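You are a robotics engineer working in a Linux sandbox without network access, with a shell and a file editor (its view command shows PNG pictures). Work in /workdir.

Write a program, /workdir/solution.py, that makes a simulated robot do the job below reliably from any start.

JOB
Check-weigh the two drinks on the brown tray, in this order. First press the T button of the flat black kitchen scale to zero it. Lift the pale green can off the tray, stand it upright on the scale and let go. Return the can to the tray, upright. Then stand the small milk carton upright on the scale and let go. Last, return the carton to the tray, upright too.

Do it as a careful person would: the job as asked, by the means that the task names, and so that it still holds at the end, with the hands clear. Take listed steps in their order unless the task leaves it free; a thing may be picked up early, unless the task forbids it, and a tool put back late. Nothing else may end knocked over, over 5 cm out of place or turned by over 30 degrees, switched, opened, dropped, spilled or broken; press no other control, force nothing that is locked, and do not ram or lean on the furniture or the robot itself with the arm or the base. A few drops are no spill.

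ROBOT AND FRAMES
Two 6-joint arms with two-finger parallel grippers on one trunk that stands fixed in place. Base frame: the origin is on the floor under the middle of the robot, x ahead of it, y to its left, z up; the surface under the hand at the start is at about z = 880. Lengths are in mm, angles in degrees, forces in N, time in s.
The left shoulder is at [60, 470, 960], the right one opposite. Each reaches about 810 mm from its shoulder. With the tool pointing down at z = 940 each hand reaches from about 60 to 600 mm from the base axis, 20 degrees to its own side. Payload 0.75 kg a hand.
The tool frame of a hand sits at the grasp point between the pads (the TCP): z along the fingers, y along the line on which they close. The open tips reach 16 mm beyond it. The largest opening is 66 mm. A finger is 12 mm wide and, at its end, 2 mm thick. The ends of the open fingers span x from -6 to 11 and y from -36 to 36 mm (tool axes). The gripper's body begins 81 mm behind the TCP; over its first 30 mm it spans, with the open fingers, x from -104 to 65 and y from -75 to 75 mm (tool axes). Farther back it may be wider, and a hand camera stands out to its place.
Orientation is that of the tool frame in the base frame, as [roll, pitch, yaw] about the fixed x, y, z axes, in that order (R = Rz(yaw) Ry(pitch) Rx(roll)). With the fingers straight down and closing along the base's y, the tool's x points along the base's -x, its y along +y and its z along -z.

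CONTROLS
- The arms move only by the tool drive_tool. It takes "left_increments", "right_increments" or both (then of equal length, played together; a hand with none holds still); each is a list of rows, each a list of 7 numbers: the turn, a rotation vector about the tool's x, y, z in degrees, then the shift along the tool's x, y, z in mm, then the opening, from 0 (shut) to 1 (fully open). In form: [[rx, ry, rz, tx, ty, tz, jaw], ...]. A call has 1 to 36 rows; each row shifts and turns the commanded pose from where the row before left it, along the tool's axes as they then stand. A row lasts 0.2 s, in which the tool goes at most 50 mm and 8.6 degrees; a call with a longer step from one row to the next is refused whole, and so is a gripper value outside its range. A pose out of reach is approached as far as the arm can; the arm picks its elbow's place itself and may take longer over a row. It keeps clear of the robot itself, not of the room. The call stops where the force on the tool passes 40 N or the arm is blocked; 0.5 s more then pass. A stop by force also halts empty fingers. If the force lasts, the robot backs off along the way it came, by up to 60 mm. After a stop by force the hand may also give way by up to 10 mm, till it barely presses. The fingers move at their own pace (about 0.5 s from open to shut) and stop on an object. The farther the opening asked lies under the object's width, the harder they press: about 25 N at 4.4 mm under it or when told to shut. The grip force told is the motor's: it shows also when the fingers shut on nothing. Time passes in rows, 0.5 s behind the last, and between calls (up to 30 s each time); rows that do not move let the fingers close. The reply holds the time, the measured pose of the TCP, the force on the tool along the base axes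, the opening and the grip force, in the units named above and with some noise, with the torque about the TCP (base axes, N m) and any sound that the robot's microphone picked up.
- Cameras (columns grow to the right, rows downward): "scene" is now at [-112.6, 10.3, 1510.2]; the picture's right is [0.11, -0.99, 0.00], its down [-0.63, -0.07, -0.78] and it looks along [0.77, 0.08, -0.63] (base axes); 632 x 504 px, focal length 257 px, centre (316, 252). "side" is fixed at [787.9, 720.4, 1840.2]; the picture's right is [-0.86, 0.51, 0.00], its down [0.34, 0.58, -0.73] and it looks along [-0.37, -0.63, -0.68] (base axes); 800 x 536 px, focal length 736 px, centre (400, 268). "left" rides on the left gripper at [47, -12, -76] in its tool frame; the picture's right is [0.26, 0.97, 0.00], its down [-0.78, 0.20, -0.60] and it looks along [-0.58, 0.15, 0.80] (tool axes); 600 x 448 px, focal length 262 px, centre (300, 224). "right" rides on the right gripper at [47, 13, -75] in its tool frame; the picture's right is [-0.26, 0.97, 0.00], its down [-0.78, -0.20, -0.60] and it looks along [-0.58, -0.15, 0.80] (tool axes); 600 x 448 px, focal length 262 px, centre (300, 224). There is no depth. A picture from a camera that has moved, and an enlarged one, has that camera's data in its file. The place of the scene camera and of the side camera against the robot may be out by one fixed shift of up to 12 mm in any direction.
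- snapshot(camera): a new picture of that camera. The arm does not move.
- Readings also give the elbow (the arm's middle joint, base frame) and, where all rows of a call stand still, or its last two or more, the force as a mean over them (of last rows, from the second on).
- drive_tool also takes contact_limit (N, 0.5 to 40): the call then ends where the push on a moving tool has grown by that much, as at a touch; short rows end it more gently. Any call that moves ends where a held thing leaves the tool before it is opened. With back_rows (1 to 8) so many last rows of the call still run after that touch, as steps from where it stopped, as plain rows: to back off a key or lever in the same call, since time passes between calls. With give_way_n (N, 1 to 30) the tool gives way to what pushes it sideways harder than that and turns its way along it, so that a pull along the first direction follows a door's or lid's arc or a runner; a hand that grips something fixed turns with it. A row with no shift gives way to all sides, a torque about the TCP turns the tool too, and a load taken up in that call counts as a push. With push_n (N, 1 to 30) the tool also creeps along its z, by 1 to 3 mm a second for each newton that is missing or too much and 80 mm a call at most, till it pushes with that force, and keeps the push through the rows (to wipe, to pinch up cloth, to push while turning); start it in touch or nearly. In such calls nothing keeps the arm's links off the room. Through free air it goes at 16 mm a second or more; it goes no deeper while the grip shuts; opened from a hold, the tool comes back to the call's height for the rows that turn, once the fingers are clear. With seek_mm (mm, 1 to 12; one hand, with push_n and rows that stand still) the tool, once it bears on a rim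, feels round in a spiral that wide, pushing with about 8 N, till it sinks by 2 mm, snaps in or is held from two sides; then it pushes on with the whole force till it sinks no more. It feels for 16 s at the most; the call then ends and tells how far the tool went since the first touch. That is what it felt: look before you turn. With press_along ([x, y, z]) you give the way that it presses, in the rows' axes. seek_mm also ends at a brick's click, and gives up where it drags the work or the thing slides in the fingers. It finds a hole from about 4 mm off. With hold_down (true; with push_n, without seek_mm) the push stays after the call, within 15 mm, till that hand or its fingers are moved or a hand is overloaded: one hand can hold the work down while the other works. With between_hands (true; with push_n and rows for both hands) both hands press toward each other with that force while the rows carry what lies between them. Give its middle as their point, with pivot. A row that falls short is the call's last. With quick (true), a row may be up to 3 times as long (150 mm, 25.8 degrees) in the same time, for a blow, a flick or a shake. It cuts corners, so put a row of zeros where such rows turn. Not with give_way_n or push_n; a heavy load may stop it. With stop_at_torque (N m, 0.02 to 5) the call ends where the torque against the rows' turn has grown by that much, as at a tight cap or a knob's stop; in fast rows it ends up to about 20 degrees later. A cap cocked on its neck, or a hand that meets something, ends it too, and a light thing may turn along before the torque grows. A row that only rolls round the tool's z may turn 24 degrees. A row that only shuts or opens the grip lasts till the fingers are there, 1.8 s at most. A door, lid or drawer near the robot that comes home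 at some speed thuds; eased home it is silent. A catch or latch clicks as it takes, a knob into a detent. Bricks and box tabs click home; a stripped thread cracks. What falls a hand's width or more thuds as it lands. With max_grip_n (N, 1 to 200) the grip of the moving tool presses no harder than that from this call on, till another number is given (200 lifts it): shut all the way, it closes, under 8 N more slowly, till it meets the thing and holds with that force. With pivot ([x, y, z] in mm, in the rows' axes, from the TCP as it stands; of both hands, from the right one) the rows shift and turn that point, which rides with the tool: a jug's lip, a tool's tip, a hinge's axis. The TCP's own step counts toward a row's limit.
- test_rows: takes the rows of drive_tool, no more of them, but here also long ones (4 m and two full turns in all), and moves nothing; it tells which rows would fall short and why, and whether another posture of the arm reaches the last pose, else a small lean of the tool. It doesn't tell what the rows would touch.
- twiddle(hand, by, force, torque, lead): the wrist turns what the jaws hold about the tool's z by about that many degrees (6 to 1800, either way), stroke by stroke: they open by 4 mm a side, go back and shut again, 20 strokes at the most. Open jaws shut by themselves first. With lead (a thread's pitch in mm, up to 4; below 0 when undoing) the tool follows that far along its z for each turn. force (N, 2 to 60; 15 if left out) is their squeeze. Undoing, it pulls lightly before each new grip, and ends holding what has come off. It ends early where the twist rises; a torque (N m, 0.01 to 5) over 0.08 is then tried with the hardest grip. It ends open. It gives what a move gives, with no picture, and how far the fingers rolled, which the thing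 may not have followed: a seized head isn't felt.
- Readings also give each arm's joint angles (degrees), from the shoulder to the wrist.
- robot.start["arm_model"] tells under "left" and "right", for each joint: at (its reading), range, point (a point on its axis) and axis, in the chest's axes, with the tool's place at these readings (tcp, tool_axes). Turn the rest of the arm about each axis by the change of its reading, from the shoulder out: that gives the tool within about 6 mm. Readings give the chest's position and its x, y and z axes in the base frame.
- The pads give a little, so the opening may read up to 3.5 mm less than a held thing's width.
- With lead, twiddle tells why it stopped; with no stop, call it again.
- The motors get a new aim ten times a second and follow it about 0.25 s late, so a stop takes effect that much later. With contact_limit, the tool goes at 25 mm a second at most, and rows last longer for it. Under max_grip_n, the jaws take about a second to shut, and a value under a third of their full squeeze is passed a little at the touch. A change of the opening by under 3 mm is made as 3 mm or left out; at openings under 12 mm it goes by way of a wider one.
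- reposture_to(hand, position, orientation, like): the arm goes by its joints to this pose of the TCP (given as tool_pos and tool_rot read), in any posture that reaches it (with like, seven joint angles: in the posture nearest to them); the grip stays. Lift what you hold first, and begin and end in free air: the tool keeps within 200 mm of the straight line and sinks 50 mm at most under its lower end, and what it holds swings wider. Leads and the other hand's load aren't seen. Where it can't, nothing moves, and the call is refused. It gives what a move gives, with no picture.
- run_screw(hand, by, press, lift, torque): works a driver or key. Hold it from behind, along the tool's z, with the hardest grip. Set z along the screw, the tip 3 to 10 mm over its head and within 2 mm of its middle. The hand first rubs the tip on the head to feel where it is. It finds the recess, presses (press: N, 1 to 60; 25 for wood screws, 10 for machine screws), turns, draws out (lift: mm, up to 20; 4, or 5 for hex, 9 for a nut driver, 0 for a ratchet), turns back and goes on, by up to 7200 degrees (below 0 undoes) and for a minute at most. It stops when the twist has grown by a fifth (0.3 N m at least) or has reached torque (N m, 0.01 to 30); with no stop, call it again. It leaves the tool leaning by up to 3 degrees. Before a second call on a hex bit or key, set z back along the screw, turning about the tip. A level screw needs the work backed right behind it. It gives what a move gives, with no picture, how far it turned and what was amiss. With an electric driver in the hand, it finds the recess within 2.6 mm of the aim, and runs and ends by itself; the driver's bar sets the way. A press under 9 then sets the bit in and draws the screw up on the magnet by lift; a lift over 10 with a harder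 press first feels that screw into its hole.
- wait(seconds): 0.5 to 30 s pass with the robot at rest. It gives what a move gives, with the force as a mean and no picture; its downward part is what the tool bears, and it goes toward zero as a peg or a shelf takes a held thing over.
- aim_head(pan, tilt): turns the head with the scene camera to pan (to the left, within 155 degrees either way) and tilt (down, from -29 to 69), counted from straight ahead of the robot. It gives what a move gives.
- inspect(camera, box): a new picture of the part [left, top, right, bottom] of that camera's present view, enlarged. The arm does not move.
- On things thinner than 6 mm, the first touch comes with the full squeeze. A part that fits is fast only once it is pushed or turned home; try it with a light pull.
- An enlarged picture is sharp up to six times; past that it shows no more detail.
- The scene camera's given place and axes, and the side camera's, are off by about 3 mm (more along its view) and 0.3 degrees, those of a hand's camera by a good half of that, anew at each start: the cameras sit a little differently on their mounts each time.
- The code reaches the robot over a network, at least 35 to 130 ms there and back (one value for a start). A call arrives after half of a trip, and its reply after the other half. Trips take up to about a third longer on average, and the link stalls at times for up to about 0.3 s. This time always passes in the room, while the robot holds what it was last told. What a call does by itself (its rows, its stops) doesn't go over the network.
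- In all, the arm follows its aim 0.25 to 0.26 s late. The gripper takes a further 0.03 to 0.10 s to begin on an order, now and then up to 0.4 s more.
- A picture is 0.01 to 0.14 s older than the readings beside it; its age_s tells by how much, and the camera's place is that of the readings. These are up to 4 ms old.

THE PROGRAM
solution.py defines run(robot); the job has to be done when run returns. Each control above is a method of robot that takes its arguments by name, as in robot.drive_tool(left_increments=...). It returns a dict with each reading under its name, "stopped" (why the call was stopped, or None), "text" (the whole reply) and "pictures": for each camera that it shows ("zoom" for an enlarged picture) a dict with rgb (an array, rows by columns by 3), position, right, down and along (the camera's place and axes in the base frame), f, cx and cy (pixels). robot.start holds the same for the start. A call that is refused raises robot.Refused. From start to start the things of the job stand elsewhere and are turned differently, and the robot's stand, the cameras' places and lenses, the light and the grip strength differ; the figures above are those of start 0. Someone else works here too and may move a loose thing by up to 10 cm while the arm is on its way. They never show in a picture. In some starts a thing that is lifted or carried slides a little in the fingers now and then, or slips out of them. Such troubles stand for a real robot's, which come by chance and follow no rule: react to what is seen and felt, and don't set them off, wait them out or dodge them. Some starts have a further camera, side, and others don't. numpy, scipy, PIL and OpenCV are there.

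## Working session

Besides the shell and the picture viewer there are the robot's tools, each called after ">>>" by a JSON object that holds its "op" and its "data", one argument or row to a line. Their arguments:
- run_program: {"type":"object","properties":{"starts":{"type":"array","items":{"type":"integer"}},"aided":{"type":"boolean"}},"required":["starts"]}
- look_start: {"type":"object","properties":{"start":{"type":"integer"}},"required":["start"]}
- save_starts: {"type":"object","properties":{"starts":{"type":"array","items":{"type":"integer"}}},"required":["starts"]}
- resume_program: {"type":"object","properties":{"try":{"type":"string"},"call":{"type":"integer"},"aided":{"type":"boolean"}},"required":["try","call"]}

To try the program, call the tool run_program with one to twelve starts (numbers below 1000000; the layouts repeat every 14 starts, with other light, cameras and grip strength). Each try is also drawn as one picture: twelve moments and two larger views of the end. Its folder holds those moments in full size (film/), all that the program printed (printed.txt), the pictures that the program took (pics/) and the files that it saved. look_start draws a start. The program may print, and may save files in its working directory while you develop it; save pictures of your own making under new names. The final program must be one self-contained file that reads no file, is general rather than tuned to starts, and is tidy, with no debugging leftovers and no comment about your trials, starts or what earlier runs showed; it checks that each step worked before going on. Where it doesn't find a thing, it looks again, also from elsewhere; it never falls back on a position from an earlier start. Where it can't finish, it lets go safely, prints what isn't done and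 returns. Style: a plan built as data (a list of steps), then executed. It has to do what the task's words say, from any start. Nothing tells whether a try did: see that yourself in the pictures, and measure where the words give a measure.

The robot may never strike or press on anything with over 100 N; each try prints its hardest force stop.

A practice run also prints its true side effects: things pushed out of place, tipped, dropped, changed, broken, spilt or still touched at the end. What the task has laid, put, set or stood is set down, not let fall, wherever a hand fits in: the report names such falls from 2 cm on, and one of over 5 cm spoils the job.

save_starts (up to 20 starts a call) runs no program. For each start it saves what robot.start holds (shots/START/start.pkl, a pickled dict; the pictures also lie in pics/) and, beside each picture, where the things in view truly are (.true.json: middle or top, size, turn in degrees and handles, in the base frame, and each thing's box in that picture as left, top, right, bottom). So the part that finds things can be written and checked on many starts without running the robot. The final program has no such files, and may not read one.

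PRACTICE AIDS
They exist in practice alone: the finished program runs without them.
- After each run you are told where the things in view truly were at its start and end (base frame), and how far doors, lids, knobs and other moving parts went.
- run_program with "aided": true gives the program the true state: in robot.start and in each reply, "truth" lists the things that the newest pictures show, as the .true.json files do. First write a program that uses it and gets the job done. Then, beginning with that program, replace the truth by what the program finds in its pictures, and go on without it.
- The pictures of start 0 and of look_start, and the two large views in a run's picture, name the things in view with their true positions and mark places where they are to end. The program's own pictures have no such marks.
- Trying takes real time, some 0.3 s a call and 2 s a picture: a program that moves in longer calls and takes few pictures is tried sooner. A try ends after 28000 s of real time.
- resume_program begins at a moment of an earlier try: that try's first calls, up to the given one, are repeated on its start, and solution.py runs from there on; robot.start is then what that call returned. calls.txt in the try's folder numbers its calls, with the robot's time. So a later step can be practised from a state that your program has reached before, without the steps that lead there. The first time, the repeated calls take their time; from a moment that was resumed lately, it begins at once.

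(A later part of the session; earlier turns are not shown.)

```bash
cd /workdir; cat src/40_plan.py src/50_room.py
```

```text
# ---------------------------------------------------------------- grips and paths

# The room between a hand and a drink that it passes, and the reach from shoulder to wrist: as a rule, and at a pinch.
# The straighter the arm, the more force is read from its joints' friction, till that alone stops it.
Margins = namedtuple("Margins", "gap reach")
MARGINS = [Margins(14.0, 586.0), Margins(14.0, 598.0), Margins(5.0, 598.0)]
TIGHTEST = MARGINS[-1]

SPARE_REACH = 6.0           # where a drink is set down, so that the same hand can take it again
CARRY_LIFT = 13.0           # a carried drink's foot over the tray's rim or floor: one that slips does not fall far
STRETCH = 20.0              # of a carry, between two looks at the drink
LOAD_GAP = 14.0             # between a carried drink and the other

# The outside of the open hand and the wrist, in the tool frame: two edges of each finger, and points all over.
FINGERS = [np.array([[[9, 36, 17], [15, 46, -12], [21, 58, -42], [26, 68, -62]],
                     [[-4, 36, 17], [-14, 40, -12], [-25, 46, -42], [-25, 60, -62]]]) * [1.0, side, 1.0]
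           for side in (1, -1)]
HAND = np.concatenate([
    *(np.linspace(a, b, 4) for finger in FINGERS for edge in finger for a, b in zip(edge, edge[1:])),
    list(itertools.product((-40, 0, 20, 38), range(-75, 76, 15), (-81, -96, -111))),
    list(itertools.product((45, 62), (-22, 0, 22), (-66, -92))),
    list(itertools.product((-35, 35), (-35, 0, 35), range(-230, -120, 20)))])

Grip = namedtuple("Grip", "hand azimuth tilt")
Spot = namedtuple("Spot", "p azimuth")              # where a drink's foot is, and which way the hand then points
Leg = namedtuple("Leg", "grip route cost")          # one pick, carry and set-down


def grasp_pose(shape, foot, azimuth, tilt):
    R = pointing(azimuth, tilt)
    return Pose(foot + np.interp(tilt, *shape.pinch_heights) * UP - R @ [1, 0, shape.pinch_depth], R)


def hover_pose(shape, foot, azimuth, tilt):
    """Straight over the grasp, with the fingertips and the hand's camera above the drink."""
    grasp = grasp_pose(shape, foot, azimuth, tilt)
    tips, camera = (grasp.p[2] + grasp.R[2] @ point for point in ([9, 0, 17], [47, 0, -75]))
    top = foot[2] + shape.height
    return shifted(grasp, max(top + (-2 if shape is Can else 7) - tips, top + 12 - camera) * UP)


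def look_pose(shape, foot, azimuth, tilt):
    """Farther back, where the hand's camera has the whole drink in view and the hand is high over both drinks."""
    R = pointing(azimuth, min(tilt, 50))
    return Pose(foot + (shape.height + 8) * UP - (105 if shape is Can else 130) * R[:, 2], R)


def posture_cost(arm, pose, reach=TIGHTEST.reach):
    """Infinite for a pose that the arm cannot take with ease; otherwise higher the nearer it is to that."""
    chain, pose = arm.chain, shifted(pose, -arm.bearings.shift)
    stretch = chain.stretch(pose)
    if stretch > reach or chain.arm_joints(pose)[1] > chain.range[1, 1] - 4:
        return math.inf
    bend, roll = chain.wrist_angles(pose)
    if bend < 14 or abs(roll) > 120:
        return math.inf
    return 1.5 * max(0, 26 - bend) + 0.3 * max(0, abs(roll) - 75) + 0.6 * max(0, stretch - 575)


def crowding(room):
    return max(0, 45 - room) + 2 * max(0, 20 - room)


def shunning(grip, failed):
    """The cost of being like grips that have failed."""
    like = [old for old in failed if old.hand == grip.hand and abs(wrap(old.azimuth - grip.azimuth)) < 10]
    return sum(25 if old.tilt == grip.tilt else 10 for old in like)


def other_than(drink):
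    return Carton if drink is Can else Can


def inside(shape, pose, point):
    """How far a point lies inside the outline of the tray or the scale; below zero outside."""
    local = (point - pose.p) @ pose.R
    return np.minimum(shape.half_x - np.abs(local[..., 0]), shape.half_y - np.abs(local[..., 1]))


def spread(points, distance, avoided, key):
    """A choice of these points that lie apart from each other and from the avoided one, in the key's order."""
    chosen = [avoided]
    for point in sorted((point for point, _ in points), key=key):
        if all(apart(point, other) > distance for other in chosen):
            chosen.append(point)
    return chosen[1:]


def landing(pose, leg):
    """The pose of a drink after a carry."""
    return Pose(leg.route[-1].p, turn((leg.route[-1].azimuth - leg.grip.azimuth) * UP) @ pose.R)


class Planner:
    """Chooses the hand, the grip and a low route round the other drink."""

    def __init__(self, arms, places, shape, margins, failed=()):
        self.arms, self.shape, self.margins, self.failed = arms, shape, margins, failed
        self.tray, self.scale, self.own, self.other = (places[key] for key in (Tray, Scale, shape, other_than(shape)))

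    def radial(self, hand, point):
        return heading(point - self.arms[hand].chain.shoulder)

    def room(self, points):
        return gap(points, other_than(self.shape), self.other)

    def load_room(self, foot):
        """Room round the carried drink. One that stands close to the other only has to draw away from it."""
        spared = 25 + self.shape.radius - self.room(self.own.p) - 0.5 * apart(foot, self.own.p)
        return self.room(foot) - self.shape.radius + max(0.0, spared)

    def pose_cost(self, hand, pose, foot=None):
        """Infinite for a pose out of reach or too near something; otherwise higher the less room there is."""
        cost = posture_cost(self.arms[hand], pose, self.margins.reach)
        if cost == math.inf:
            return cost
        points = HAND @ pose.R.T + pose.p
        room = self.room(points)
        if foot is not None:
            room = min(room, self.load_room(foot) + self.margins.gap - LOAD_GAP)
        if room < self.margins.gap or points[:, 2].min() < self.tray.p[2] + Tray.height + 9:
            return math.inf
        return cost + crowding(room)

    def spot_cost(self, hand, spot, tilt):
        """Cost of taking or leaving the drink at a spot."""
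        worst = 0.0
        for pose_at in (hover_pose, grasp_pose, look_pose):
            worst = max(worst, self.pose_cost(hand, pose_at(self.shape, *spot, tilt)))
            if worst == math.inf:
                break
        return worst + 0.25 * abs(wrap(spot.azimuth - self.radial(hand, spot.p)))

    def azimuths(self, hand, point, turned=None):
        """Ways that the hand may point at a drink; a carton that stands so turned is taken across its walls."""
        radial = self.radial(hand, point)
        if turned is None or self.shape is Can:
            return [radial + off for off in (0, -12, 12, -24, 24, -38, 38)]
        offs = wrap(turned + np.arange(4) * 90 - radial)
        return [radial + off for off in offs if abs(off) < 65]

    def scale_points(self):
        """Points on the scale's plate clear of its display and button, each with a cost."""
        for x, y in itertools.product((0, -14, 14, -28, 28), (8, -8, 24, -24, 40)):
            yield self.scale.p + self.scale.R @ [x, y, Scale.height], 0.02 * (x * x + (y - 5) ** 2)

    def tray_points(self, wanted):
        """Free points on the tray's floor, each with a cost that grows with its distance from the wanted one."""
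        local = [(wanted - self.tray.p) @ self.tray.R + [x, y, 0] for x, y in ((0, 0), *grid((15, 15), (15, 15)))]
        for x, y, _ in local + [(x, y, 0) for x, y in grid((116, 29), (66, 22))]:
            point = self.tray.p + self.tray.R @ [x, y, Tray.top]
            if inside(Tray, self.tray, point) >= 58 and apart(point, self.other.p) > 104:
                yield point, 0.3 * np.linalg.norm((point - wanted)[:2])

    def ends(self, hand, tilt, points, turned=None):
        """Good spots among these points, as (cost, spot): for each way of pointing, the best two that lie apart.

        Turned is told for a drink that stands there; a spot to leave one on has to spare some reach.
        """
        spare = SPARE_REACH if turned is None else 0.0
        shoulder, reach = self.arms[hand].chain.shoulder, self.margins.reach + 230 * math.sin(math.radians(tilt))
        ways = {}
        near = [(point, cost) for point, cost in points if apart(point, shoulder) < reach]
        for point, cost in sorted(near, key=lambda pair: pair[1]):
            for way, azimuth in enumerate(self.azimuths(hand, point, turned)):
                kept = ways.setdefault(way, [])
                if len(kept) < 4 or cost + 10 < kept[0][0]:
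                    farther = point + spare * level(self.radial(hand, point))
                    total = cost + self.spot_cost(hand, Spot(farther, azimuth), tilt)
                    if total < math.inf:
                        ways[way] = sorted(kept + [(total, Spot(point, azimuth))], key=lambda pair: pair[0])
        found = []
        for best, *others in filter(None, ways.values()):
            found += [best] + [pair for pair in others if apart(pair[1].p, best[1].p) > 25][:1]
        return sorted(found, key=lambda pair: pair[0])

    def along(self, hand, start, vias, end):
        """Spots at carrying height from start to end; the hand's angle to the arm changes evenly."""
        corners = np.array([p[:2] for p in (start.p, *vias, end.p)])
        lengths = np.linalg.norm(np.diff(corners, axis=0), axis=1) + 1e-6
        ends = np.r_[0, np.cumsum(lengths)]
        marks = np.unique([mark for a, b in zip(ends, ends[1:])
                           for mark in np.linspace(a, b, math.ceil((b - a) / STRETCH) + 1)])
        offs = [wrap(spot.azimuth - self.radial(hand, spot.p)) for spot in (start, end)]
        points = np.stack([np.interp(marks, ends, column) for column in corners.T] + [0 * marks], 1)
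        dips = np.clip(inside(Tray, self.tray, points) - self.shape.radius - 18, 0, Tray.height - Tray.top)
        points[:, 2] = WORKTOP + Tray.height + CARRY_LIFT - dips
        return [Spot(p, self.radial(hand, p) + np.interp(mark, ends[[0, -1]], offs)) for p, mark in zip(points, marks)]

    def route(self, grip, start, end):
        """The best route between two spots, as (cost, spots)."""
        detours = [[self.other.p + radius * level(angle)] for radius in (105, 135, 170) for angle in range(0, 360, 30)]
        best = (math.inf, None)
        for vias in [[]] + detours:
            spots = self.along(grip.hand, start, vias, end)
            feet = np.array([spot.p for spot in spots])
            cost = 0.1 * np.linalg.norm(np.diff(feet, axis=0), axis=1).sum()
            depths = np.maximum(inside(Tray, self.tray, feet), inside(Scale, self.scale, feet))
            cost += 0.3 * max(0, -depths.min()) + 2 * np.sum(np.abs(depths) < self.shape.radius)    # few edges below
            worst = 0.0
            for spot in spots:
                if cost + worst >= best[0]:
                    break
                here = self.pose_cost(grip.hand, grasp_pose(self.shape, *spot, grip.tilt), spot.p)
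                cost, worst = cost + 0.5 * here / len(spots), max(worst, 0.7 * here)
            if cost + worst < best[0]:
                best = (cost + worst, spots + [end])
        return best

    def leg(self, pose, points):
        """The best single carry of the drink from its pose to one of the points, or None."""
        options = []
        for hand, tilt in itertools.product(self.arms, (40, 48, 55, 62, 68) + ((74,) if self.shape is Can else ())):
            starts = self.ends(hand, tilt, [(pose.p, 0.0)], heading(pose.R[:, 0]))
            ends = self.ends(hand, tilt, points) if starts else []
            for (a, start), (b, end) in itertools.product(starts, ends):
                grip = Grip(hand, start.azimuth, tilt)
                options.append((a + b + 0.6 * abs(tilt - 48) + shunning(grip, self.failed), grip, start, end))
        legs = []
        for cost, grip, start, end in sorted(options, key=lambda option: option[0])[:150]:
            more, route = self.route(grip, start, end)
            if route:
                legs.append(Leg(grip, route, cost + more))
            if len(legs) == 4:
                break
        return min(legs, key=lambda leg: leg.cost, default=None)

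    def points_on(self, base, wanted):
        return list(self.scale_points() if base is Scale else self.tray_points(wanted))

    def points_near(self, near):
        return [(point, apart(point, near)) for point, _ in (*self.tray_points(near), *self.scale_points())]

    def onward(self, grip, start, points):
        """The best route to one of the points for a drink that is already in the hand, or None."""
        routes = [(cost + more, route) for cost, end in self.ends(grip.hand, grip.tilt, points)
                  for more, route in [self.route(grip, start, end)] if route]
        return min(routes, key=lambda pair: pair[0], default=(0, None))[1]

    def relay(self, points):
        """The first of two carries, by way of another spot, where one hand cannot reach both ends."""
        best = (math.inf, None)
        for stop in spread(self.points_near(self.tray.p), 40, self.own.p, key=lambda point: apart(point, self.scale.p)):
            first = self.leg(self.own, [(stop, 0.0)])
            if first and first.cost < best[0]:
                second = self.leg(landing(self.own, first), points)
                if second and first.cost + second.cost < best[0]:
                    best = (first.cost + second.cost, first)
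        return best[1]

    def toward(self, base, home):
        """The next carry on the way to the scale, or to a point on the tray; None if there is no way."""
        points = self.points_on(base, home)
        return self.leg(self.own, points) or self.relay(points)

    def asides(self):
        """Carries that only take the drink elsewhere on the tray, the farthest from the other drink first."""
        stops = spread(self.tray_points(self.tray.p), 55, self.own.p, key=lambda point: -apart(point, self.other.p))
        return filter(None, (self.leg(self.own, [(stop, 0.0)]) for stop in stops))


def next_carry(arms, places, drink, base, home, failed):
    """Which drink to carry next, and its leg. The other drink goes first only where it is in the way."""
    def toward(places):
        legs = (Planner(arms, places, drink, margins, failed).toward(base, home) for margins in MARGINS)
        return next(filter(None, legs), None)

    leg, other = toward(places), other_than(drink)
    if leg:
        return drink, leg
    for margins in MARGINS:
        for leg in Planner(arms, places, other, margins, failed).asides():
            if toward({**places, other: landing(places[other], leg)}):
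                return other, leg
    raise Trouble(f"no hand can bring the {drink.name} to the {base.name}")


# ---------------------------------------------------------------- the room

WORKTOP = 880.0
WORK_AREA = np.array([480.0, 0.0, WORKTOP]), 250.0, 450.0       # middle and half extents of what the arms reach
HEAD_POSES = [(0, 48), (12, 42), (-12, 54)]
BASES, DRINKS = (Tray, Scale), (Carton, Can)
GOOD_SCORE = {Tray: 0.48, Scale: 0.55, Carton: 0.51, Can: 0.47}


def good(shape, fit, seen):
    return fit.score >= GOOD_SCORE[shape] and fit.seen >= seen


def turned_poses(pose, angles):
    return [Pose(pose.p, turn(angle * UP) @ pose.R) for angle in angles]


def level_slack(shape):
    return [30, 30, 12 if shape in BASES else 0, 0, 0, 10 if shape.symmetry else 0]


def grounded(view, pose, height):
    """The pose, slid along the line of sight till its foot is at this height."""
    ray = pose.p - view.eye
    return shifted(pose, ray * (height - pose.p[2]) / ray[2])


def arm_parts(arm):
    """Convex parts of an arm, generously, for hiding it in a picture."""
    tool = arm.pose
    in_tool = [*(finger.reshape(-1, 3) for finger in FINGERS), box_corners(72, 82, -125, -60),
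               box_corners(45, 45, -210, -110), box_corners(55, 45, -170, -60) - [65, 0, 0]]
    joints = arm.chain.wrist(tool), np.array(arm.reading("elbow")), arm.chain.shoulder
    limbs = [np.concatenate([end + box_corners(42, 42, -42, 42) for end in ends]) for ends in zip(joints, joints[1:])]
    return [part @ tool.R.T + tool.p for part in in_tool] + limbs


class Room:
    """Where the tray, the scale and the drinks are, as the head's camera sees them."""

    def __init__(self, link, arms):
        self.link, self.arms = link, arms
        self.places, self.whole = {}, None

    def aim(self, pan, tilt):
        self.link.call("aim_head", pan=pan, tilt=tilt)
        self.whole = View(self.link.picture("scene"))

    def close_up(self, frame, half_x, half_y, height=100.0):
        """An enlarged picture of a box that stands on this frame."""
        pixels = self.whole.project(box_corners(half_x, half_y, 0, height) @ frame.R.T + frame.p)
        size = np.array(self.whole.rgb.shape[1::-1])
        low = np.clip(pixels.min(0), 0, size - 40)
        box = [int(v) for v in (*low, *np.clip(pixels.max(0), low + 40, size))]
        view = View(self.link.call("inspect", camera="scene", box=box)["pictures"]["zoom"])
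        for arm in self.arms.values():
            for part in arm_parts(arm):
                view.hide(part, grow=8)
        return view

    def support(self, point):
        """The base under a point, or None for the bare worktop."""
        return next((base for base in BASES if inside(base, self.places[base], point) > 0), None)

    def level(self, point):
        """Height of the surface under a point."""
        base = self.support(point)
        return WORKTOP + (base.top if base else 0.0)

    def stands_on(self, drink, base):
        return inside(base, self.places[base], self.places[drink].p) > 30

    def track_base(self, base, hidden=()):
        """Look for a base round its last place; returns the picture if it was found."""
        place = self.places[base]
        view = self.close_up(place, base.half_x + 20, base.half_y + 20, 110)
        for points in hidden:
            view.hide(points, grow=8)
        stayed = refine(view, base.edges, place, level_slack(base), 3)
        for radius, step, angles, score in ((30, 3, (-3, 0, 3), GOOD_SCORE[base]), (110, 5, range(-30, 31, 5), 0.42)):
            fit = search(view, base.edges, turned_poses(place, angles), grid((radius, step), (radius, step), (0, 1)),
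                         level_slack(base), 0.65 * step)
            if stayed.score > fit.score - 0.05:
                fit = stayed
            if fit.score >= score and fit.seen >= 0.33:
                self.places[base] = grounded(view, fit.pose, WORKTOP)
                return view
        return None

    def find_base(self, base):
        """Find a base wherever it is; returns a close picture of it, or None."""
        before = self.places.get(base)
        view = before and self.track_base(base)
        if view and apart(before.p, self.places[base].p) < 20:
            return view
        middle, half_x, half_y = WORK_AREA
        area = Pose(middle, np.eye(3))
        view = self.close_up(area, half_x, half_y)
        fit = search(view, base.edges, turned_poses(area, range(0, base.symmetry, 10)),
                     grid((half_x - 30, 8), (half_y - 30, 8), (0, 1)), level_slack(base), 5)
        if not good(base, fit, 0.5):
            return None
        self.places[base] = grounded(view, fit.pose, WORKTOP)
        return self.track_base(base)

    def spot_drink(self, drink, view, frame, half_x, half_y, seen=0.35):
        """Look for an upright drink on the level of a frame and within a box round it."""
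        shifts = grid((half_x, 4), (half_y, 4), (0, 1)) @ frame.R.T
        fit = search(view, drink.edges, turned_poses(frame, range(0, drink.symmetry or 1, 12)), shifts,
                     level_slack(drink), 2)
        if fit.score > GOOD_SCORE[drink] - 0.1:
            pose = grounded(view, fit.pose, self.level(fit.pose.p))
            fit = refine(view, drink.edges, pose, level_slack(drink), 3)
        if not good(drink, fit, seen):
            return False
        self.places[drink] = fit.pose
        return True

    def spot_on_base(self, drink, base, view, seen=0.35):
        floor = shifted(self.places[base], base.top * UP)
        return self.spot_drink(drink, view, floor, base.half_x, base.half_y, seen)

    def spot_on_worktop(self, drink):
        middle, half_x, half_y = WORK_AREA
        for y, x in itertools.product((0, -1, 1), (-1, 1)):
            tile, extent = Pose(middle + [x * half_x / 2, y * half_y / 1.5, 0], np.eye(3)), (half_x / 2, half_y / 3)
            if self.spot_drink(drink, self.close_up(tile, extent[0] + 30, extent[1] + 30), tile, *extent, seen=0.5):
                return True
        return False

    def spot_by_hand(self, drink):
        """Look over each part of the bases with the camera of the nearer hand."""
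        for base, x in ((Tray, -85), (Tray, 85), (Scale, 0)):
            floor = compose(self.places[base], Pose(np.array([x, 0, base.top]), np.eye(3)))
            hand = min(self.arms.values(), key=lambda hand: apart(floor.p, hand.chain.shoulder))
            view = hand.overlook(floor.p)
            if view and self.spot_drink(drink, view, floor, 90, base.half_y, seen=0.5):
                return True
        return False

    def missing(self):
        """Find everything afresh; returns the first thing that was not found, or None."""
        views, lost = {}, list(DRINKS)
        for base in BASES:
            views[base] = self.find_base(base)
            if not views[base]:
                return base
        for drink in (Carton, Can, Carton):         # the can may hide a part of the carton
            last = self.support(self.places[drink].p) if drink in self.places else Tray
            bases = sorted(BASES, key=lambda base: base is not last)
            if drink in lost and any(self.spot_on_base(drink, base, views[base]) for base in bases):
                lost.remove(drink)
                for view in views.values():
                    view.hide(hull_of(drink, self.places[drink]))
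        return next((drink for drink in lost if not (self.spot_on_worktop(drink) or self.spot_by_hand(drink))), None)

    def survey(self):
        """Find everything, with the head turned another way each time that fails."""
        for attempt, head in enumerate(HEAD_POSES):
            if attempt or not self.whole:
                self.aim(*head)
            lost = self.missing()
            if not lost:
                return
        raise Trouble(f"the {lost.name} cannot be found" + (" standing upright" if lost in DRINKS else ""))

    def glance(self, held, at):
        """Look past a drink in the hand; tells whether anything else has been moved."""
        before = dict(self.places)
        other = other_than(held)
        load = hull_of(held, at)
        views = {base: self.track_base(base, [load]) for base in BASES}
        if views[Tray]:
            self.spot_on_base(other, Tray, views[Tray], seen=0.5)
        return any(np.abs(hull_of(shape, self.places[shape]).mean(0) - hull_of(shape, before[shape]).mean(0)).max() > 10
                   for shape in (*BASES, other))
```

```bash
cd /workdir; cat src/60_job.py
```

```text
# ---------------------------------------------------------------- the hands

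FINGERTIP = np.array([4.0, 0.0, 19.0])      # the point of the shut fingers that is aimed at a button
HAND_BACK = np.array([-104.0, 0.0, -81.0])  # the point of the hand that juts out farthest over the fingers
GRIP_FORCE = {Can: 9, Carton: 14}
HELD_WIDTH = {Can: (53.0, 64.5), Carton: (48.0, 61.0)}
LIGHT_TOUCH, FIRM_TOUCH = 3.5, 10.0
SIGHT_SCORE = {Scale: 0.5, Carton: 0.42, Can: 0.44}
DIM_SCORE, CLEAR_SCORE = 0.27, 0.4          # of a drink in the fingers
ATTEMPTS = 8


class Hand(Arm):
    """An arm with its camera and its gripper."""

    def __init__(self, link, hand):
        super().__init__(link, hand)
        side = np.sign(self.chain.shoulder[1])
        self.rest = Pose(self.chain.shoulder + [150, -100 * side, 160], pointing(-25 * side, 0))
        self.mount = mount_error(link.reading["pictures"][hand], self.read, self.width)[0]

    def park(self):
        if np.linalg.norm(self.pose.p - self.rest.p) > 30:
            self.travel(self.rest)
        if not self.command_known:
            self.reset_command()

    def inner_view(self):
        """A new picture of the hand's camera, placed in the tool frame."""
        view = View(self.link.picture(self.hand))
        view.move(shifted(relative(self.read, ORIGIN), self.mount))
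        return view

    def view(self):
        """A new picture of what lies beyond the fingers, placed in the room."""
        view = self.inner_view()
        hide_fingers(view, self.width)
        view.move(self.pose)
        return view

    def overlook(self, point):
        """Go and take a picture of what stands round a point, and come back; None if that is out of reach."""
        for tilt in (15, 30, 45):
            R = pointing(heading(point - self.chain.shoulder), tilt)
            pose = Pose(point + 50 * UP - R @ [-55, 0, 240], R)
            if posture_cost(self, pose) < 10:
                self.travel(pose)
                view = self.view()
                self.park()
                return view
        return None

    def sight(self, shape, expected, radius, known=None):
        """Where the hand's camera sees a thing near its expected pose. Its known place corrects the bearings."""
        step, coarse = radius / 9, radius > 15
        guesses = turned_poses(expected, (-5, 0, 5) if shape.symmetry and coarse else (0,))
        fit = search(self.view(), shape.edges, guesses, grid((radius, step), (radius, step), (0.7 * radius, step)),
                     [20, 20, 20, 3, 3, 6 if shape.symmetry else 0], max(1.0, step / 2), tries=6)
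        if fit.score < SIGHT_SCORE[shape] or fit.seen < (0.25 if coarse else 0.12):
            raise Setback(f"the {self.hand} hand does not see the {shape.name} where it was")
        mark = Pose(shape.mark, np.eye(3))
        from_hand = relative(self.pose, compose(fit.pose, mark))
        if known:
            self.bearings.add(self.read, compose(self.read, from_hand), compose(known, mark), shape is not Can)
        seen = compose(self.pose, from_hand)
        R = turn(heading(seen.R[:, 0]) * UP)
        return Pose(seen.p - R @ shape.mark, R)

    def trim(self, target):
        """Bring the fingers in line with the target across their closing direction, by the waist alone."""
        for _ in range(3):
            miss = (target.p - self.pose.p) @ target.R[:, 1]
            if abs(miss) < 1.0:
                break
            lever = np.cross(UP, self.read.p - self.chain.shoulder) @ target.R[:, 1]
            change = math.degrees(miss / lever) * self.chain.waist_sense
            self.drive([self.chain.offset(self.command, [change, 0, 0])] * 3)

    @property
    def lowest(self):
        return self.pose.p[2] + (HAND @ self.pose.R[2]).min()

    @property
    def pinches(self):
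        return self.jaw < 1 and self.width > 40 and self.reading("finger_force") > 2

    def grip(self, drink):
        self.set_jaws(0.5, GRIP_FORCE[drink], rows=7)
        low, high = HELD_WIDTH[drink]
        if not low <= self.width <= high:
            raise Setback(f"the fingers did not close on the {drink.name}")
        self.load = drink.weight

    def let_go(self):
        """Open fully. The gripper ignores an order to open by under 3 mm, so then it squeezes first."""
        self.load = 0.0
        for _ in range(3):
            if 62 < self.width < FULL_OPENING - 1 and self.jaw < 1:
                self.set_jaws(0.0)
            self.set_jaws(1.0, rows=4)
            if self.width >= FULL_OPENING - 1:
                return
            self.set_jaws(0.0)
        raise Trouble(f"the {self.hand} gripper does not open")

    def feel_down(self, height):
        """Sink in small steps till a touch is felt, which is expected with the tool at this height.

        The joints' friction can feel like a light touch, so an early one has to be firm or to hold the hand up.
        """
        free, overs = self.bearing_force(), [math.inf] * 4
        for _ in range(20):
            self.sink(3)
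            free = min(free, self.bearing_force())
            overs.append(self.pose.p[2] - height)
            likely = overs[-1] < 3 or overs[-5] - overs[-1] < 1.5
            felt = self.bearing_force() - free > (LIGHT_TOUCH if likely else FIRM_TOUCH)
            if felt or overs[-1] < -15 or self.lowest < WORKTOP + Tray.height + 2:
                break

    def clear_off(self):
        """Put down whatever is held, rise straight out from among the things, and park."""
        if self.load and self.pinches:
            self.feel_down(self.pose.p[2] - 30)
        self.let_go()
        pose = self.pose
        rise = WORKTOP + Scale.height + Can.height + 12 - self.lowest
        if rise > 0:
            first = min(rise, 60.0)
            back = -level(heading(pose.p - self.chain.shoulder)) * 0.4 * (rise - first)
            self.follow([shifted(pose, first * UP), shifted(pose, rise * UP + back)], step=10)
        self.park()


class Load:
    """A drink in a hand. Its hold is its pose in the tool frame, which the hand's camera keeps track of."""

    def __init__(self, hand, drink, seen, floor):
        self.hand, self.drink = hand, drink
        self.hold = relative(hand.pose, Pose(np.array([*seen.p[:2], floor]), seen.R))
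        self.tilt = self.first_tilt = self.upright_tilt
        self.pinch_height = np.interp(self.tilt, *drink.pinch_heights)
        self.fit = in_fingers(hand.inner_view(), drink, expected_fit(relative(hand.pose, seen)))
        self.bias = relative(self.fit.pose, self.hold)

    @property
    def upright_tilt(self):
        """The hand's tilt at which the drink is upright."""
        return heading(-self.hold.R[[2, 0], 2])

    @property
    def firm(self):
        """Whether the fingers still pinch it about where they should."""
        return ([0, 0, self.drink.pinch_depth] - self.hold.p) @ self.hold.R[:, 2] < self.pinch_height + 12

    @property
    def pose(self):
        return compose(self.hand.pose, self.hold)

    @property
    def lowest(self):
        return min(hull_of(self.drink, self.pose), key=lambda point: point[2])

    @property
    def spot(self):
        return Spot(self.pose.p, heading(self.hand.pose.R[:, 1]) - 90)

    def tool_pose(self, spot):
        R = pointing(spot.azimuth, self.tilt)
        return Pose(spot.p - [*R[:2] @ self.hold.p, (hull_of(self.drink, self.hold) @ R[2]).min()], R)

    def bring_to(self, spot):
        """First up to the spot's height, then across."""
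        for _ in range(3):
            short = spot.p[2] - self.lowest[2]
            if short > 3.5:
                self.hand.follow([shifted(self.hand.pose, short * UP)], step=7, settle=False)
        target = self.tool_pose(spot)
        if apart(target.p, self.hand.pose.p) > 5 or np.linalg.norm(turn_of(target.R @ self.hand.pose.R.T)) > 2:
            self.hand.follow([target], step=7, degrees=3, settle=False)

    def seen_hold(self, pinched):
        """The hold as a new picture shows it. An unclear picture changes nothing, if the drink has stayed pinched."""
        fit = in_fingers(self.hand.inner_view(), self.drink, self.fit)
        if fit.score < (DIM_SCORE if pinched else CLEAR_SCORE):
            raise Setback(f"the {self.drink.name} has slipped out")
        if fit.score < CLEAR_SCORE:
            return self.hold
        self.fit = fit
        return compose(fit.pose, self.bias)

    def has_shifted(self):
        """Look at the drink; if it has moved in the fingers, correct the hold."""
        pinched = self.hand.pinches
        if not pinched:
            self.hand.set_jaws(0.5, GRIP_FORCE[self.drink])
        hold = self.seen_hold(pinched)
        moves = (hull_of(self.drink, hold) - hull_of(self.drink, self.hold)) @ self.hand.pose.R[2]
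        if self.hand.pinches and moves.min() > -4 and hold.R[:, 2] @ self.hold.R[:, 2] > math.cos(math.radians(5)):
            return False
        self.hold = hold
        return True

    def regrip(self):
        """Take it afresh where it has come to rest, upright or leaning on an edge."""
        hand = self.hand
        hand.let_go()
        self.hold = self.seen_hold(pinched=False)
        pinch = self.hold.p + self.pinch_height * self.hold.R[:, 2]
        way = hand.pose.R @ (pinch - [1, 0, self.drink.pinch_depth])
        way[2] = max(way[2], WORKTOP + Tray.height + 4 - hand.lowest)
        before = self.pose
        hand.follow([shifted(hand.pose, way * [1, 1, 0]), shifted(hand.pose, way)], step=4)
        hand.grip(self.drink)
        self.hold = relative(hand.pose, before)
        self.fit = expected_fit(compose(self.hold, relative(self.bias, ORIGIN)))
        self.hold = self.seen_hold(pinched=True)


# ---------------------------------------------------------------- the job

class Job:
    """The steps. Each begins and ends with the hands parked and the room freshly surveyed."""

    def __init__(self, robot):
        self.link = Link(robot)
        self.hands = {hand: Hand(self.link, hand) for hand in ("left", "right")}
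        self.room = Room(self.link, self.hands)
        self.homes = {}             # where each drink stood, in the tray's frame
        self.failed = []            # the grips that have not worked

    def look_round(self):
        for tries_left in (2, 1, 0):
            try:
                for hand in self.hands.values():
                    hand.clear_off()
                return self.room.survey()
            except Setback:
                if not tries_left:
                    raise

    def persist(self, attempt, worked):
        """Make attempts, and look round after each, till one has worked."""
        last = "it did not hold"
        for _ in range(ATTEMPTS):
            try:
                attempt()
            except Setback as setback:
                last = setback
                print(f"Trying again: {setback}.")
            self.look_round()
            if worked():
                return
        raise Trouble(last)

    # ---- getting ready

    def find_things(self):
        self.look_round()
        places = self.room.places
        self.homes = {drink: relative(places[Tray], places[drink]) for drink in DRINKS}

    def take_bearings(self, name):
        """Let a hand's camera see the nearest thing from three sides, while that thing stays put."""
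        hand, looks = self.hands[name], {}

        def attempt():
            hand.bearings = Bearings(hand.chain)
            places = self.room.places
            shape = min((Scale, *DRINKS), key=lambda shape: apart(places[shape].p, hand.chain.shoulder))
            place = looks["place"] = places[shape]
            looks["shape"] = shape
            radial = heading(place.p - hand.chain.shoulder)
            for side in (0, 1, -1):
                views = [Pose(place.p + (shape.height + 8) * UP - (200 if shape is Scale else 130) * R[:, 2], R)
                         for R in (pointing(radial + side * off, 42) for off in (38, 28, 18))]
                for pose in [pose for pose in views if posture_cost(hand, pose) < 10][:1]:
                    hand.travel(pose)
                    hand.sight(shape, place, 45, known=place)

        self.persist(attempt, lambda: len(hand.bearings.sightings) >= 2
                     and apart(self.room.places[looks["shape"]].p, looks["place"].p) < 6)

    # ---- the button

    def press_tare(self):
        clicks = []
        self.persist(lambda: clicks.append(self.press_once()), lambda: any(clicks))

    def press_once(self):
        scale = self.room.places[Scale]

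        def over_button(scale, R, back):
            return Pose(scale.p + scale.R @ Scale.button + 12 * UP - R @ FINGERTIP - back * R[:, 2], R)

        def cost(grip):
            hand, R = self.hands[grip.hand], pointing(grip.azimuth, grip.tilt)
            poses = [over_button(scale, R, back) for back in (0, 140)]
            room = min(gap(HAND @ R.T + pose.p, drink, self.room.places[drink]) for pose in poses for drink in DRINKS)
            if room < TIGHTEST.gap:
                return math.inf
            overhang = max(0.0, -inside(Scale, scale, poses[0].p + R @ HAND_BACK))      # anything may stand there
            return (max(posture_cost(hand, pose) for pose in poses) + crowding(room) + shunning(grip, self.failed)
                    + grip.tilt + overhang + 0.05 * apart(button, hand.chain.shoulder)
                    + 0.3 * abs(grip.azimuth - heading(button - hand.chain.shoulder)))

        button = scale.p + scale.R @ Scale.button
        grip = min((Grip(name, heading(button - hand.chain.shoulder) + off, tilt) for name, hand in self.hands.items()
                    for tilt in (18, 26, 34, 44) for off in (0, -20, 20, -40, 40)), key=cost)
        if cost(grip) == math.inf:
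            raise Trouble("no hand reaches the T button")
        hand, R = self.hands[grip.hand], pointing(grip.azimuth, grip.tilt)
        self.failed.append(grip)
        hand.jaw, clicks = 0.0, self.link.clicks
        hand.travel(over_button(scale, R, 140))
        seen = hand.sight(Scale, scale, 30)
        for back in (50, 8):
            hand.follow([over_button(seen, R, back)], step=15)
            seen = hand.sight(Scale, seen, 12)
        hand.follow([shifted(over_button(seen, R, 0), -5 * UP)], step=3, settle=False)
        free = hand.bearing_force()
        way = pointing(grip.azimuth, -20)[:, 2]         # a little inward, since the wrist gives outward
        for _ in range(10):
            hand.sink(3, way)
            if self.link.clicks > clicks:
                hand.sink(5, way)
                break
            if hand.bearing_force() - free > FIRM_TOUCH:
                break
        hand.follow([shifted(hand.pose, 25 * UP), over_button(seen, R, 140)], step=15)
        if self.link.clicks == clicks:
            raise Setback("the T button did not click")
        self.failed.clear()
        return True

    # ---- the drinks

    def stand(self, drink, base):
        self.persist(lambda: self.move_once(drink, base), lambda: self.room.stands_on(drink, base))

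    def move_once(self, wanted, base):
        """Make the next carry that brings a drink toward its base."""
        home = compose(self.room.places[Tray], self.homes[wanted]).p
        drink, leg = next_carry(self.hands, self.room.places, wanted, base, home, self.failed)
        hand = self.hands[leg.grip.hand]
        self.failed.append(leg.grip)
        load = self.take(hand, drink, leg.grip)
        self.failed.clear()
        self.set_down(load, self.carry(load, leg.route))

    def take(self, hand, drink, grip):
        place = self.room.places[drink]

        def at(pose_for, seen):
            off = wrap(heading(seen.R[:, 0]) - heading(place.R[:, 0]), 90) if drink is Carton else 0.0
            return pose_for(drink, seen.p, grip.azimuth + off, grip.tilt)

        hand.travel(at(look_pose, place))
        seen = hand.sight(drink, place, 24)
        if apart(seen.p, place.p) > 20:
            raise Setback(f"the {drink.name} has been moved")
        hover = at(hover_pose, seen)
        hand.follow([shifted(hover, np.interp(grip.tilt, [50, 74], [30, 8]) * UP - 30 * level(grip.azimuth))], step=15)
        seen = hand.sight(drink, seen, 12, known=place)
        hand.follow([at(hover_pose, seen)], step=8)
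        seen = hand.sight(drink, seen, 8)
        grasp = at(grasp_pose, seen)
        hand.trim(grasp)
        hand.follow([grasp], step=6)
        if hand.pose.p[2] - grasp.p[2] > 9:
            raise Setback(f"a finger has landed on the {drink.name}")
        hand.grip(drink)
        return Load(hand, drink, seen, place.p[2])

    def carry(self, load, route):
        """Follow a route, and take a new one when something is amiss. Returns the spot to set the drink down on."""
        base = self.room.support(route[-1].p)
        goal = relative(self.room.places[base], Pose(route[-1].p, np.eye(3)))
        for _ in range(2 * ATTEMPTS):
            if self.goes_well(load, route[:-1]):
                return route[-1]
            # A can that leans on an edge topples once it is let go; a carton stays, and may slide off a high grip.
            rests = load.lowest[2] < self.room.level(load.lowest) + 5
            if not load.hand.pinches or rests and load.drink is Carton:
                load.regrip()
            route = self.new_route(load, base, compose(self.room.places[base], goal).p)
            if not route:
                break
        here = load.spot
        return Spot(np.array([*here.p[:2], self.room.level(here.p)]), here.azimuth)

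    def goes_well(self, load, spots):
        """Carry from spot to spot till the drink shifts, the arm is stopped or something else has been moved."""
        for number, spot in enumerate(spots):
            try:
                load.bring_to(spot)
            except Setback:
                load.has_shifted()
                return False
            if load.has_shifted() or number in (0, len(spots) - 1) and self.room.glance(load.drink, load.pose):
                return False
        return True

    def new_route(self, load, base, goal):
        """On to the goal, or, with a poor hold, to the nearest good spot; with the drink as upright as can be."""
        planner, here = Planner(self.hands, self.room.places, load.drink, TIGHTEST), load.spot
        near, upright = planner.points_near(here.p), load.upright_tilt
        choices = [(planner.points_on(base, goal), upright + lean) for lean in (0, -4, 4) if load.firm]
        choices += [(near, upright + side * lean) for lean in range(0, 25, 4) for side in (1, -1)]
        for points, tilt in choices + [(near, load.first_tilt)]:
            route = planner.onward(Grip(load.hand.hand, here.azimuth, tilt), here, points)
            if route:
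                load.tilt = tilt
                return route
        return None

    def set_down(self, load, spot):
        hand, drink = load.hand, load.drink
        hand.follow([shifted(load.tool_pose(spot), 9 * UP)], step=3, settle=False)
        hand.feel_down(load.tool_pose(spot).p[2])
        hand.follow([hand.pose])
        hand.let_go()
        rise = hover_pose(drink, *spot, load.tilt).p - grasp_pose(drink, *spot, load.tilt).p
        hand.follow([shifted(hand.pose, rise + 6 * UP)], step=6)
        hand.follow([look_pose(drink, *spot, load.tilt)], step=20)

    def check_tray(self):
        for drink in (Can, Carton):
            if not self.room.stands_on(drink, Tray):
                self.stand(drink, Tray)

    def give_up(self):
        """Put down whatever is held, and get the hands clear."""
        for hand in self.hands.values():
            try:
                hand.clear_off()
            except (Trouble, self.link.robot.Refused) as trouble:
                print(f"The {hand.hand} hand could not be cleared: {trouble}.")


Step = namedtuple("Step", "words action arguments")

PLAN = [
    Step("find the tray, the scale and the drinks", Job.find_things, ()),
    Step("take bearings with the left hand", Job.take_bearings, ("left",)),
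    Step("take bearings with the right hand", Job.take_bearings, ("right",)),
    Step("press the T button", Job.press_tare, ()),
    Step("stand the can on the scale and let go", Job.stand, (Can, Scale)),
    Step("return the can to the tray", Job.stand, (Can, Tray)),
    Step("stand the carton on the scale and let go", Job.stand, (Carton, Scale)),
    Step("return the carton to the tray", Job.stand, (Carton, Tray)),
    Step("check that both drinks stand on the tray", Job.check_tray, ()),
]


def run(robot):
    job = Job(robot)
    for number, step in enumerate(PLAN):
        try:
            step.action(job, *step.arguments)
        except (Trouble, robot.Refused) as trouble:
            job.give_up()
            print(f"Stopped: {trouble}. Not done: " + "; ".join(left.words for left in PLAN[number:]) + ".")
            return
        print(f"Done: {step.words}.")
```

```bash
cd /workdir; grep -n -i -B6 -A3 "stopp" runs/030_start254/trace.txt | cut -c1-230 | head -150
```

```text
356-  551 #393      follow l J1.0 out 577 dq [-0.1  0.9 12. ] err q [-0.22, 0.2, -1.14] cmd [-0.03, -2.29, 0.44] err [2.5 1.3 2.2] learnt [-0.98, -1.75]
357-  553 #394   jaws left 0.5 14 -> 56.8 12.3 at [-0.8  2.7 -2.2] [-0.3  0.5 -0.2]
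358-  553 #395    inhand carton grasp fit 0.67 low 898 lean -0 held 898  w 56.8 12.3 f [-6. 14. -0.] xy [ 465. -180.] firm
359-  556 #396      follow l J0.5 out 578 dq [ 0.  -0.6 -1.7] err q [0.04, 0.54, -0.52] cmd [0.06, -4.1, -0.1] err [-1.3 -0.8 -5.1] learnt [-1.41, -1.75]
360-  557 #397      follow l J0.5 out 579 dq [ 0.  -0.2 -0.7] err q [-0.01, 0.07, -0.04] cmd [0.06, -4.53, 0.32] err [-0.1  1.9 -3.2] learnt [-1.46, -1.75]
361-  558 #398      follow l J0.5 out 579 dq [ 0.  -0.1 -0.5] err q [0.04, -0.03, 0.01] cmd [0.06, -4.58, 0.35] err [-0.4  1.3 -1.5] learnt [-1.43, -1.75]
362:  560 #399    !! drive_tool stopped in row 4 (left hand): the force on the tool passed its limit at 40 N (the readings are from after the stop); the commanded pose is now the measured one
363-  560 #400    inhand carton same fit 0.63 low 909 lean 2 held 909  w 56.8 12.4 f [-9. 23. -5.] xy [ 461. -177.] firm
364-  560 #400   new route 30 [399.1 231.9 884. ] tilt 62 upright 62
365:  562 #401    !! drive_tool stopped in row 4 (left hand): the force on the tool passed its limit at 40 N (the readings are from after the stop); the commanded pose is now the measured one
366-  562 #402    inhand carton same fit 0.65 low 908 lean 3 held 908  w 56.8 13.1 f [-6. 14. -3.] xy [ 460. -176.] firm
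367-  562 #402   new route 30 [399.1 231.9 884. ] tilt 62 upright 62
368:  563 #403    !! drive_tool stopped in row 3 (left hand): the force on the tool passed its limit at 40 N (the readings are from after the stop); the commanded pose is now the measured one
369-  563 #404    inhand carton same fit 0.63 low 900 lean 3 held 900  w 56.8 12.4 f [-5. 13. -2.] xy [ 460. -174.] firm
370-  565 #405   jaws left 1.0 200 -> 66.0 0.0 
371-  568 #407      follow l J1.0 out 576 dq [ 0.2 -0.7  2.4] err q [-0.11, -2.66, 0.8] cmd [0.06, -2.59, 0.9] err [-0.1  1.7 28.3] learnt [-1.43, -1.27]
372-  570 #408   jaws left 0.5 14 -> 56.8 12.8 at
373-  570 #409    inhand carton REGRIP fit 0.65 low 897 lean -1 held 897  w 56.8 12.8 f [-9. 21.  0.] xy [ 460. -174.] POOR
374-  570 #409   new route 3 [ 450.1 -164.6  898. ] tilt 60 upright 60
375:  573 #410    !! drive_tool stopped in row 4 (left hand): the force on the tool passed its limit at 40 N (the readings are from after the stop); the commanded pose is now the measured one
376-  573 #411    inhand carton same fit 0.65 low 898 lean -1 held 898  w 56.8 12.6 f [-2.  6.  1.] xy [ 459. -172.] POOR
377-  579 #414      follow l J1.0 out 570 dq [0.2 1.8 2.4] err q [0.11, -1.69, 0.56] cmd [0.1, -2.35, 0.66] err [-1.8 -0.1 17.6] learnt [-1.43, -0.79]
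378-  582 #415   jaws left 0.5 14 -> 56.8 12.1 at
379-  582 #416    inhand carton REGRIP fit 0.66 low 898 lean -1 held 898  w 56.8 12.1 f [ 1.  0. -1.] xy [ 457. -173.] POOR
380-  582 #416   new route 3 [ 450.1 -164.6  898. ] tilt 61 upright 61
381:  584 #417    !! drive_tool stopped in row 4 (left hand): the force on the tool passed its limit at 40 N (the readings are from after the stop); the commanded pose is now the measured one
382-  584 #418    inhand carton same fit 0.66 low 899 lean -0 held 899  w 56.8 12.0 f [-6. 14. -3.] xy [ 456. -171.] POOR
383-  590 #421      follow l J1.0 out 566 dq [0.2 1.3 1.3] err q [0.19, -1.22, 0.8] cmd [0.06, -2.11, 0.43] err [-2.9 -0.9 11.1] learnt [-1.43, -0.31]
384-  592 #422   jaws left 0.5 14 -> 56.8 12.6 at
385-  592 #423    inhand carton REGRIP fit 0.64 low 898 lean 0 held 898  w 56.8 12.6 f [ 4. -6.  0.] xy [ 453. -173.] firm
386-  592 #423   new route 29 [399.1 231.9 884. ] tilt 63 upright 63
387:  594 #424    !! drive_tool stopped in row 3 (left hand): the force on the tool passed its limit at 40 N (the readings are from after the stop); the commanded pose is now the measured one
388-  594 #425    inhand carton same fit 0.63 low 900 lean 0 held 900  w 56.8 11.8 f [ 1.  1. -1.] xy [ 453. -171.] firm
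389-  599 #428      follow l J1.0 out 563 dq [0.1 1.3 0. ] err q [-0.06, -1.15, 0.24] cmd [-0.02, -1.87, 0.19] err [ 0.6  0.5 13.4] learnt [-1.43, 0.17]
390-  602 #429   jaws left 0.5 14 -> 57.2 12.1 at
--
392-  602 #430   new route 29 [399.1 231.9 884. ] tilt 63 upright 63
393-  605 #431      follow l J0.5 out 561 dq [ 0.  -0.8 -1.4] err q [0.03, -1.92, 0.65] cmd [0.01, -4.54, 0.34] err [-1.9  1.5 18.7] learnt [-0.95, 0.17]
394-  607 #432      follow l J0.5 out 564 dq [ 0.5  2.7 -2.5] err q [-0.03, -0.98, 0.73] cmd [0.09, -0.14, -0.14] err [-0.9  1.5  6.7] learnt [-0.95, 0.65]
395-  607 #433    inhand carton same fit 0.64 low 920 lean 1 held 920  w 56.8 12.0 f [-10.  26.  -3.] xy [ 452. -170.] firm
396-  607 #435     low can 0.20 0.58 [462. 265. 884.]
397-  607 #435   glance False tray [486. 166.] 0 0.62/1.00 | scale [ 483. -200.] 8 0.73/1.00 | carton [ 462. -181.] 135 0.58/1.00  | can [427. 104.] 0 0.20/0.58 
398:  610 #436    !! drive_tool stopped in row 4 (left hand): the force on the tool passed its limit at 40 N (the readings are from after the stop); the commanded pose is now the measured one
399-  610 #437    inhand carton same fit 0.66 low 915 lean 1 held 915  w 56.8 11.6 f [-9. 22. -5.] xy [ 451. -167.] firm
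400-  610 #437   new route 29 [399.2 231.7 884. ] tilt 63 upright 63
401-  610 #438    inhand carton same fit 0.66 low 915 lean 1 held 915  w 56.8 11.6 f [-9. 22. -5.] xy [ 451. -167.] firm
402-  610 #440     low can 0.20 0.61 [461.9 264.9 884. ]
403-  610 #440   glance False tray [486. 166.] 0 0.62/1.00 | scale [ 483. -200.] 8 0.73/1.00 | carton [ 462. -181.] 135 0.58/1.00  | can [427. 104.] 0 0.20/0.61 
404:  612 #441    !! drive_tool stopped in row 4 (left hand): the force on the tool passed its limit at 40 N (the readings are from after the stop); the commanded pose is now the measured one
405-  612 #442    inhand carton same fit 0.64 low 916 lean 1 held 915  w 56.8 12.0 f [-9. 21. -4.] xy [ 451. -167.] firm
406-  612 #442   new route 29 [399.2 231.7 884. ] tilt 63 upright 63
407-  612 #443    inhand carton same fit 0.66 low 916 lean 1 held 915  w 56.8 12.0 f [-9. 21. -4.] xy [ 451. -167.] firm
408-  612 #445     low can 0.21 0.37 [448.1 265.7 884. ]
409-  612 #445   glance False tray [486. 165.] 0 0.62/1.00 | scale [ 483. -200.] 8 0.73/1.00 | carton [ 462. -181.] 135 0.58/1.00  | can [427. 104.] 0 0.21/0.37 
410:  615 #446    !! drive_tool stopped in row 4 (left hand): the force on the tool passed its limit at 40 N (the readings are from after the stop); the commanded pose is now the measured one
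411-  615 #447    inhand carton same fit 0.63 low 915 lean 1 held 914  w 56.8 11.7 f [-6. 16. -4.] xy [ 450. -166.] firm
412-  615 #447   new route 29 [398.8 230.9 884. ] tilt 63 upright 63
413-  615 #448    inhand carton same fit 0.64 low 915 lean 1 held 914  w 56.8 11.7 f [-6. 16. -4.] xy [ 450. -166.] firm
414-  615 #450     low can 0.21 0.59 [462.  265.3 884. ]
415-  615 #450   glance False tray [486. 166.] 0 0.62/1.00 | scale [ 483. -200.] 8 0.73/1.00 | carton [ 462. -181.] 135 0.58/1.00  | can [427. 104.] 0 0.21/0.59 
416:  617 #451    !! drive_tool stopped in row 5 (left hand): the force on the tool passed its limit at 40 N (the readings are from after the stop); the commanded pose is now the measured one
417-  617 #452    inhand carton same fit 0.63 low 919 lean 0 held 918  w 56.8 11.4 f [-9. 21. -3.] xy [ 449. -166.] firm
418-  617 #452   new route 29 [399.1 231.5 884. ] tilt 63 upright 63
419-  617 #453    inhand carton same fit 0.64 low 919 lean 0 held 918  w 56.8 11.4 f [-9. 21. -3.] xy [ 449. -166.] firm
420-  617 #455     low can 0.22 0.38 [449.6 265.6 884. ]
421-  617 #455   glance False tray [486. 165.] 0 0.62/1.00 | scale [ 484. -200.] 8 0.73/1.00 | carton [ 462. -181.] 135 0.58/1.00  | can [427. 104.] 0 0.22/0.38 
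422:  620 #456    !! drive_tool stopped in row 4 (left hand): the force on the tool passed its limit at 40 N (the readings are from after the stop); the commanded pose is now the measured one
423-  620 #457    inhand carton same fit 0.64 low 926 lean -0 held 925  w 56.8 12.1 f [-6. 17. -4.] xy [ 450. -166.] firm
424-  620 #457   new route 29 [398.7 230.9 884. ] tilt 63 upright 63
425-  620 #458    inhand carton same fit 0.66 low 926 lean -0 held 925  w 56.8 12.1 f [-6. 17. -4.] xy [ 450. -166.] firm
```

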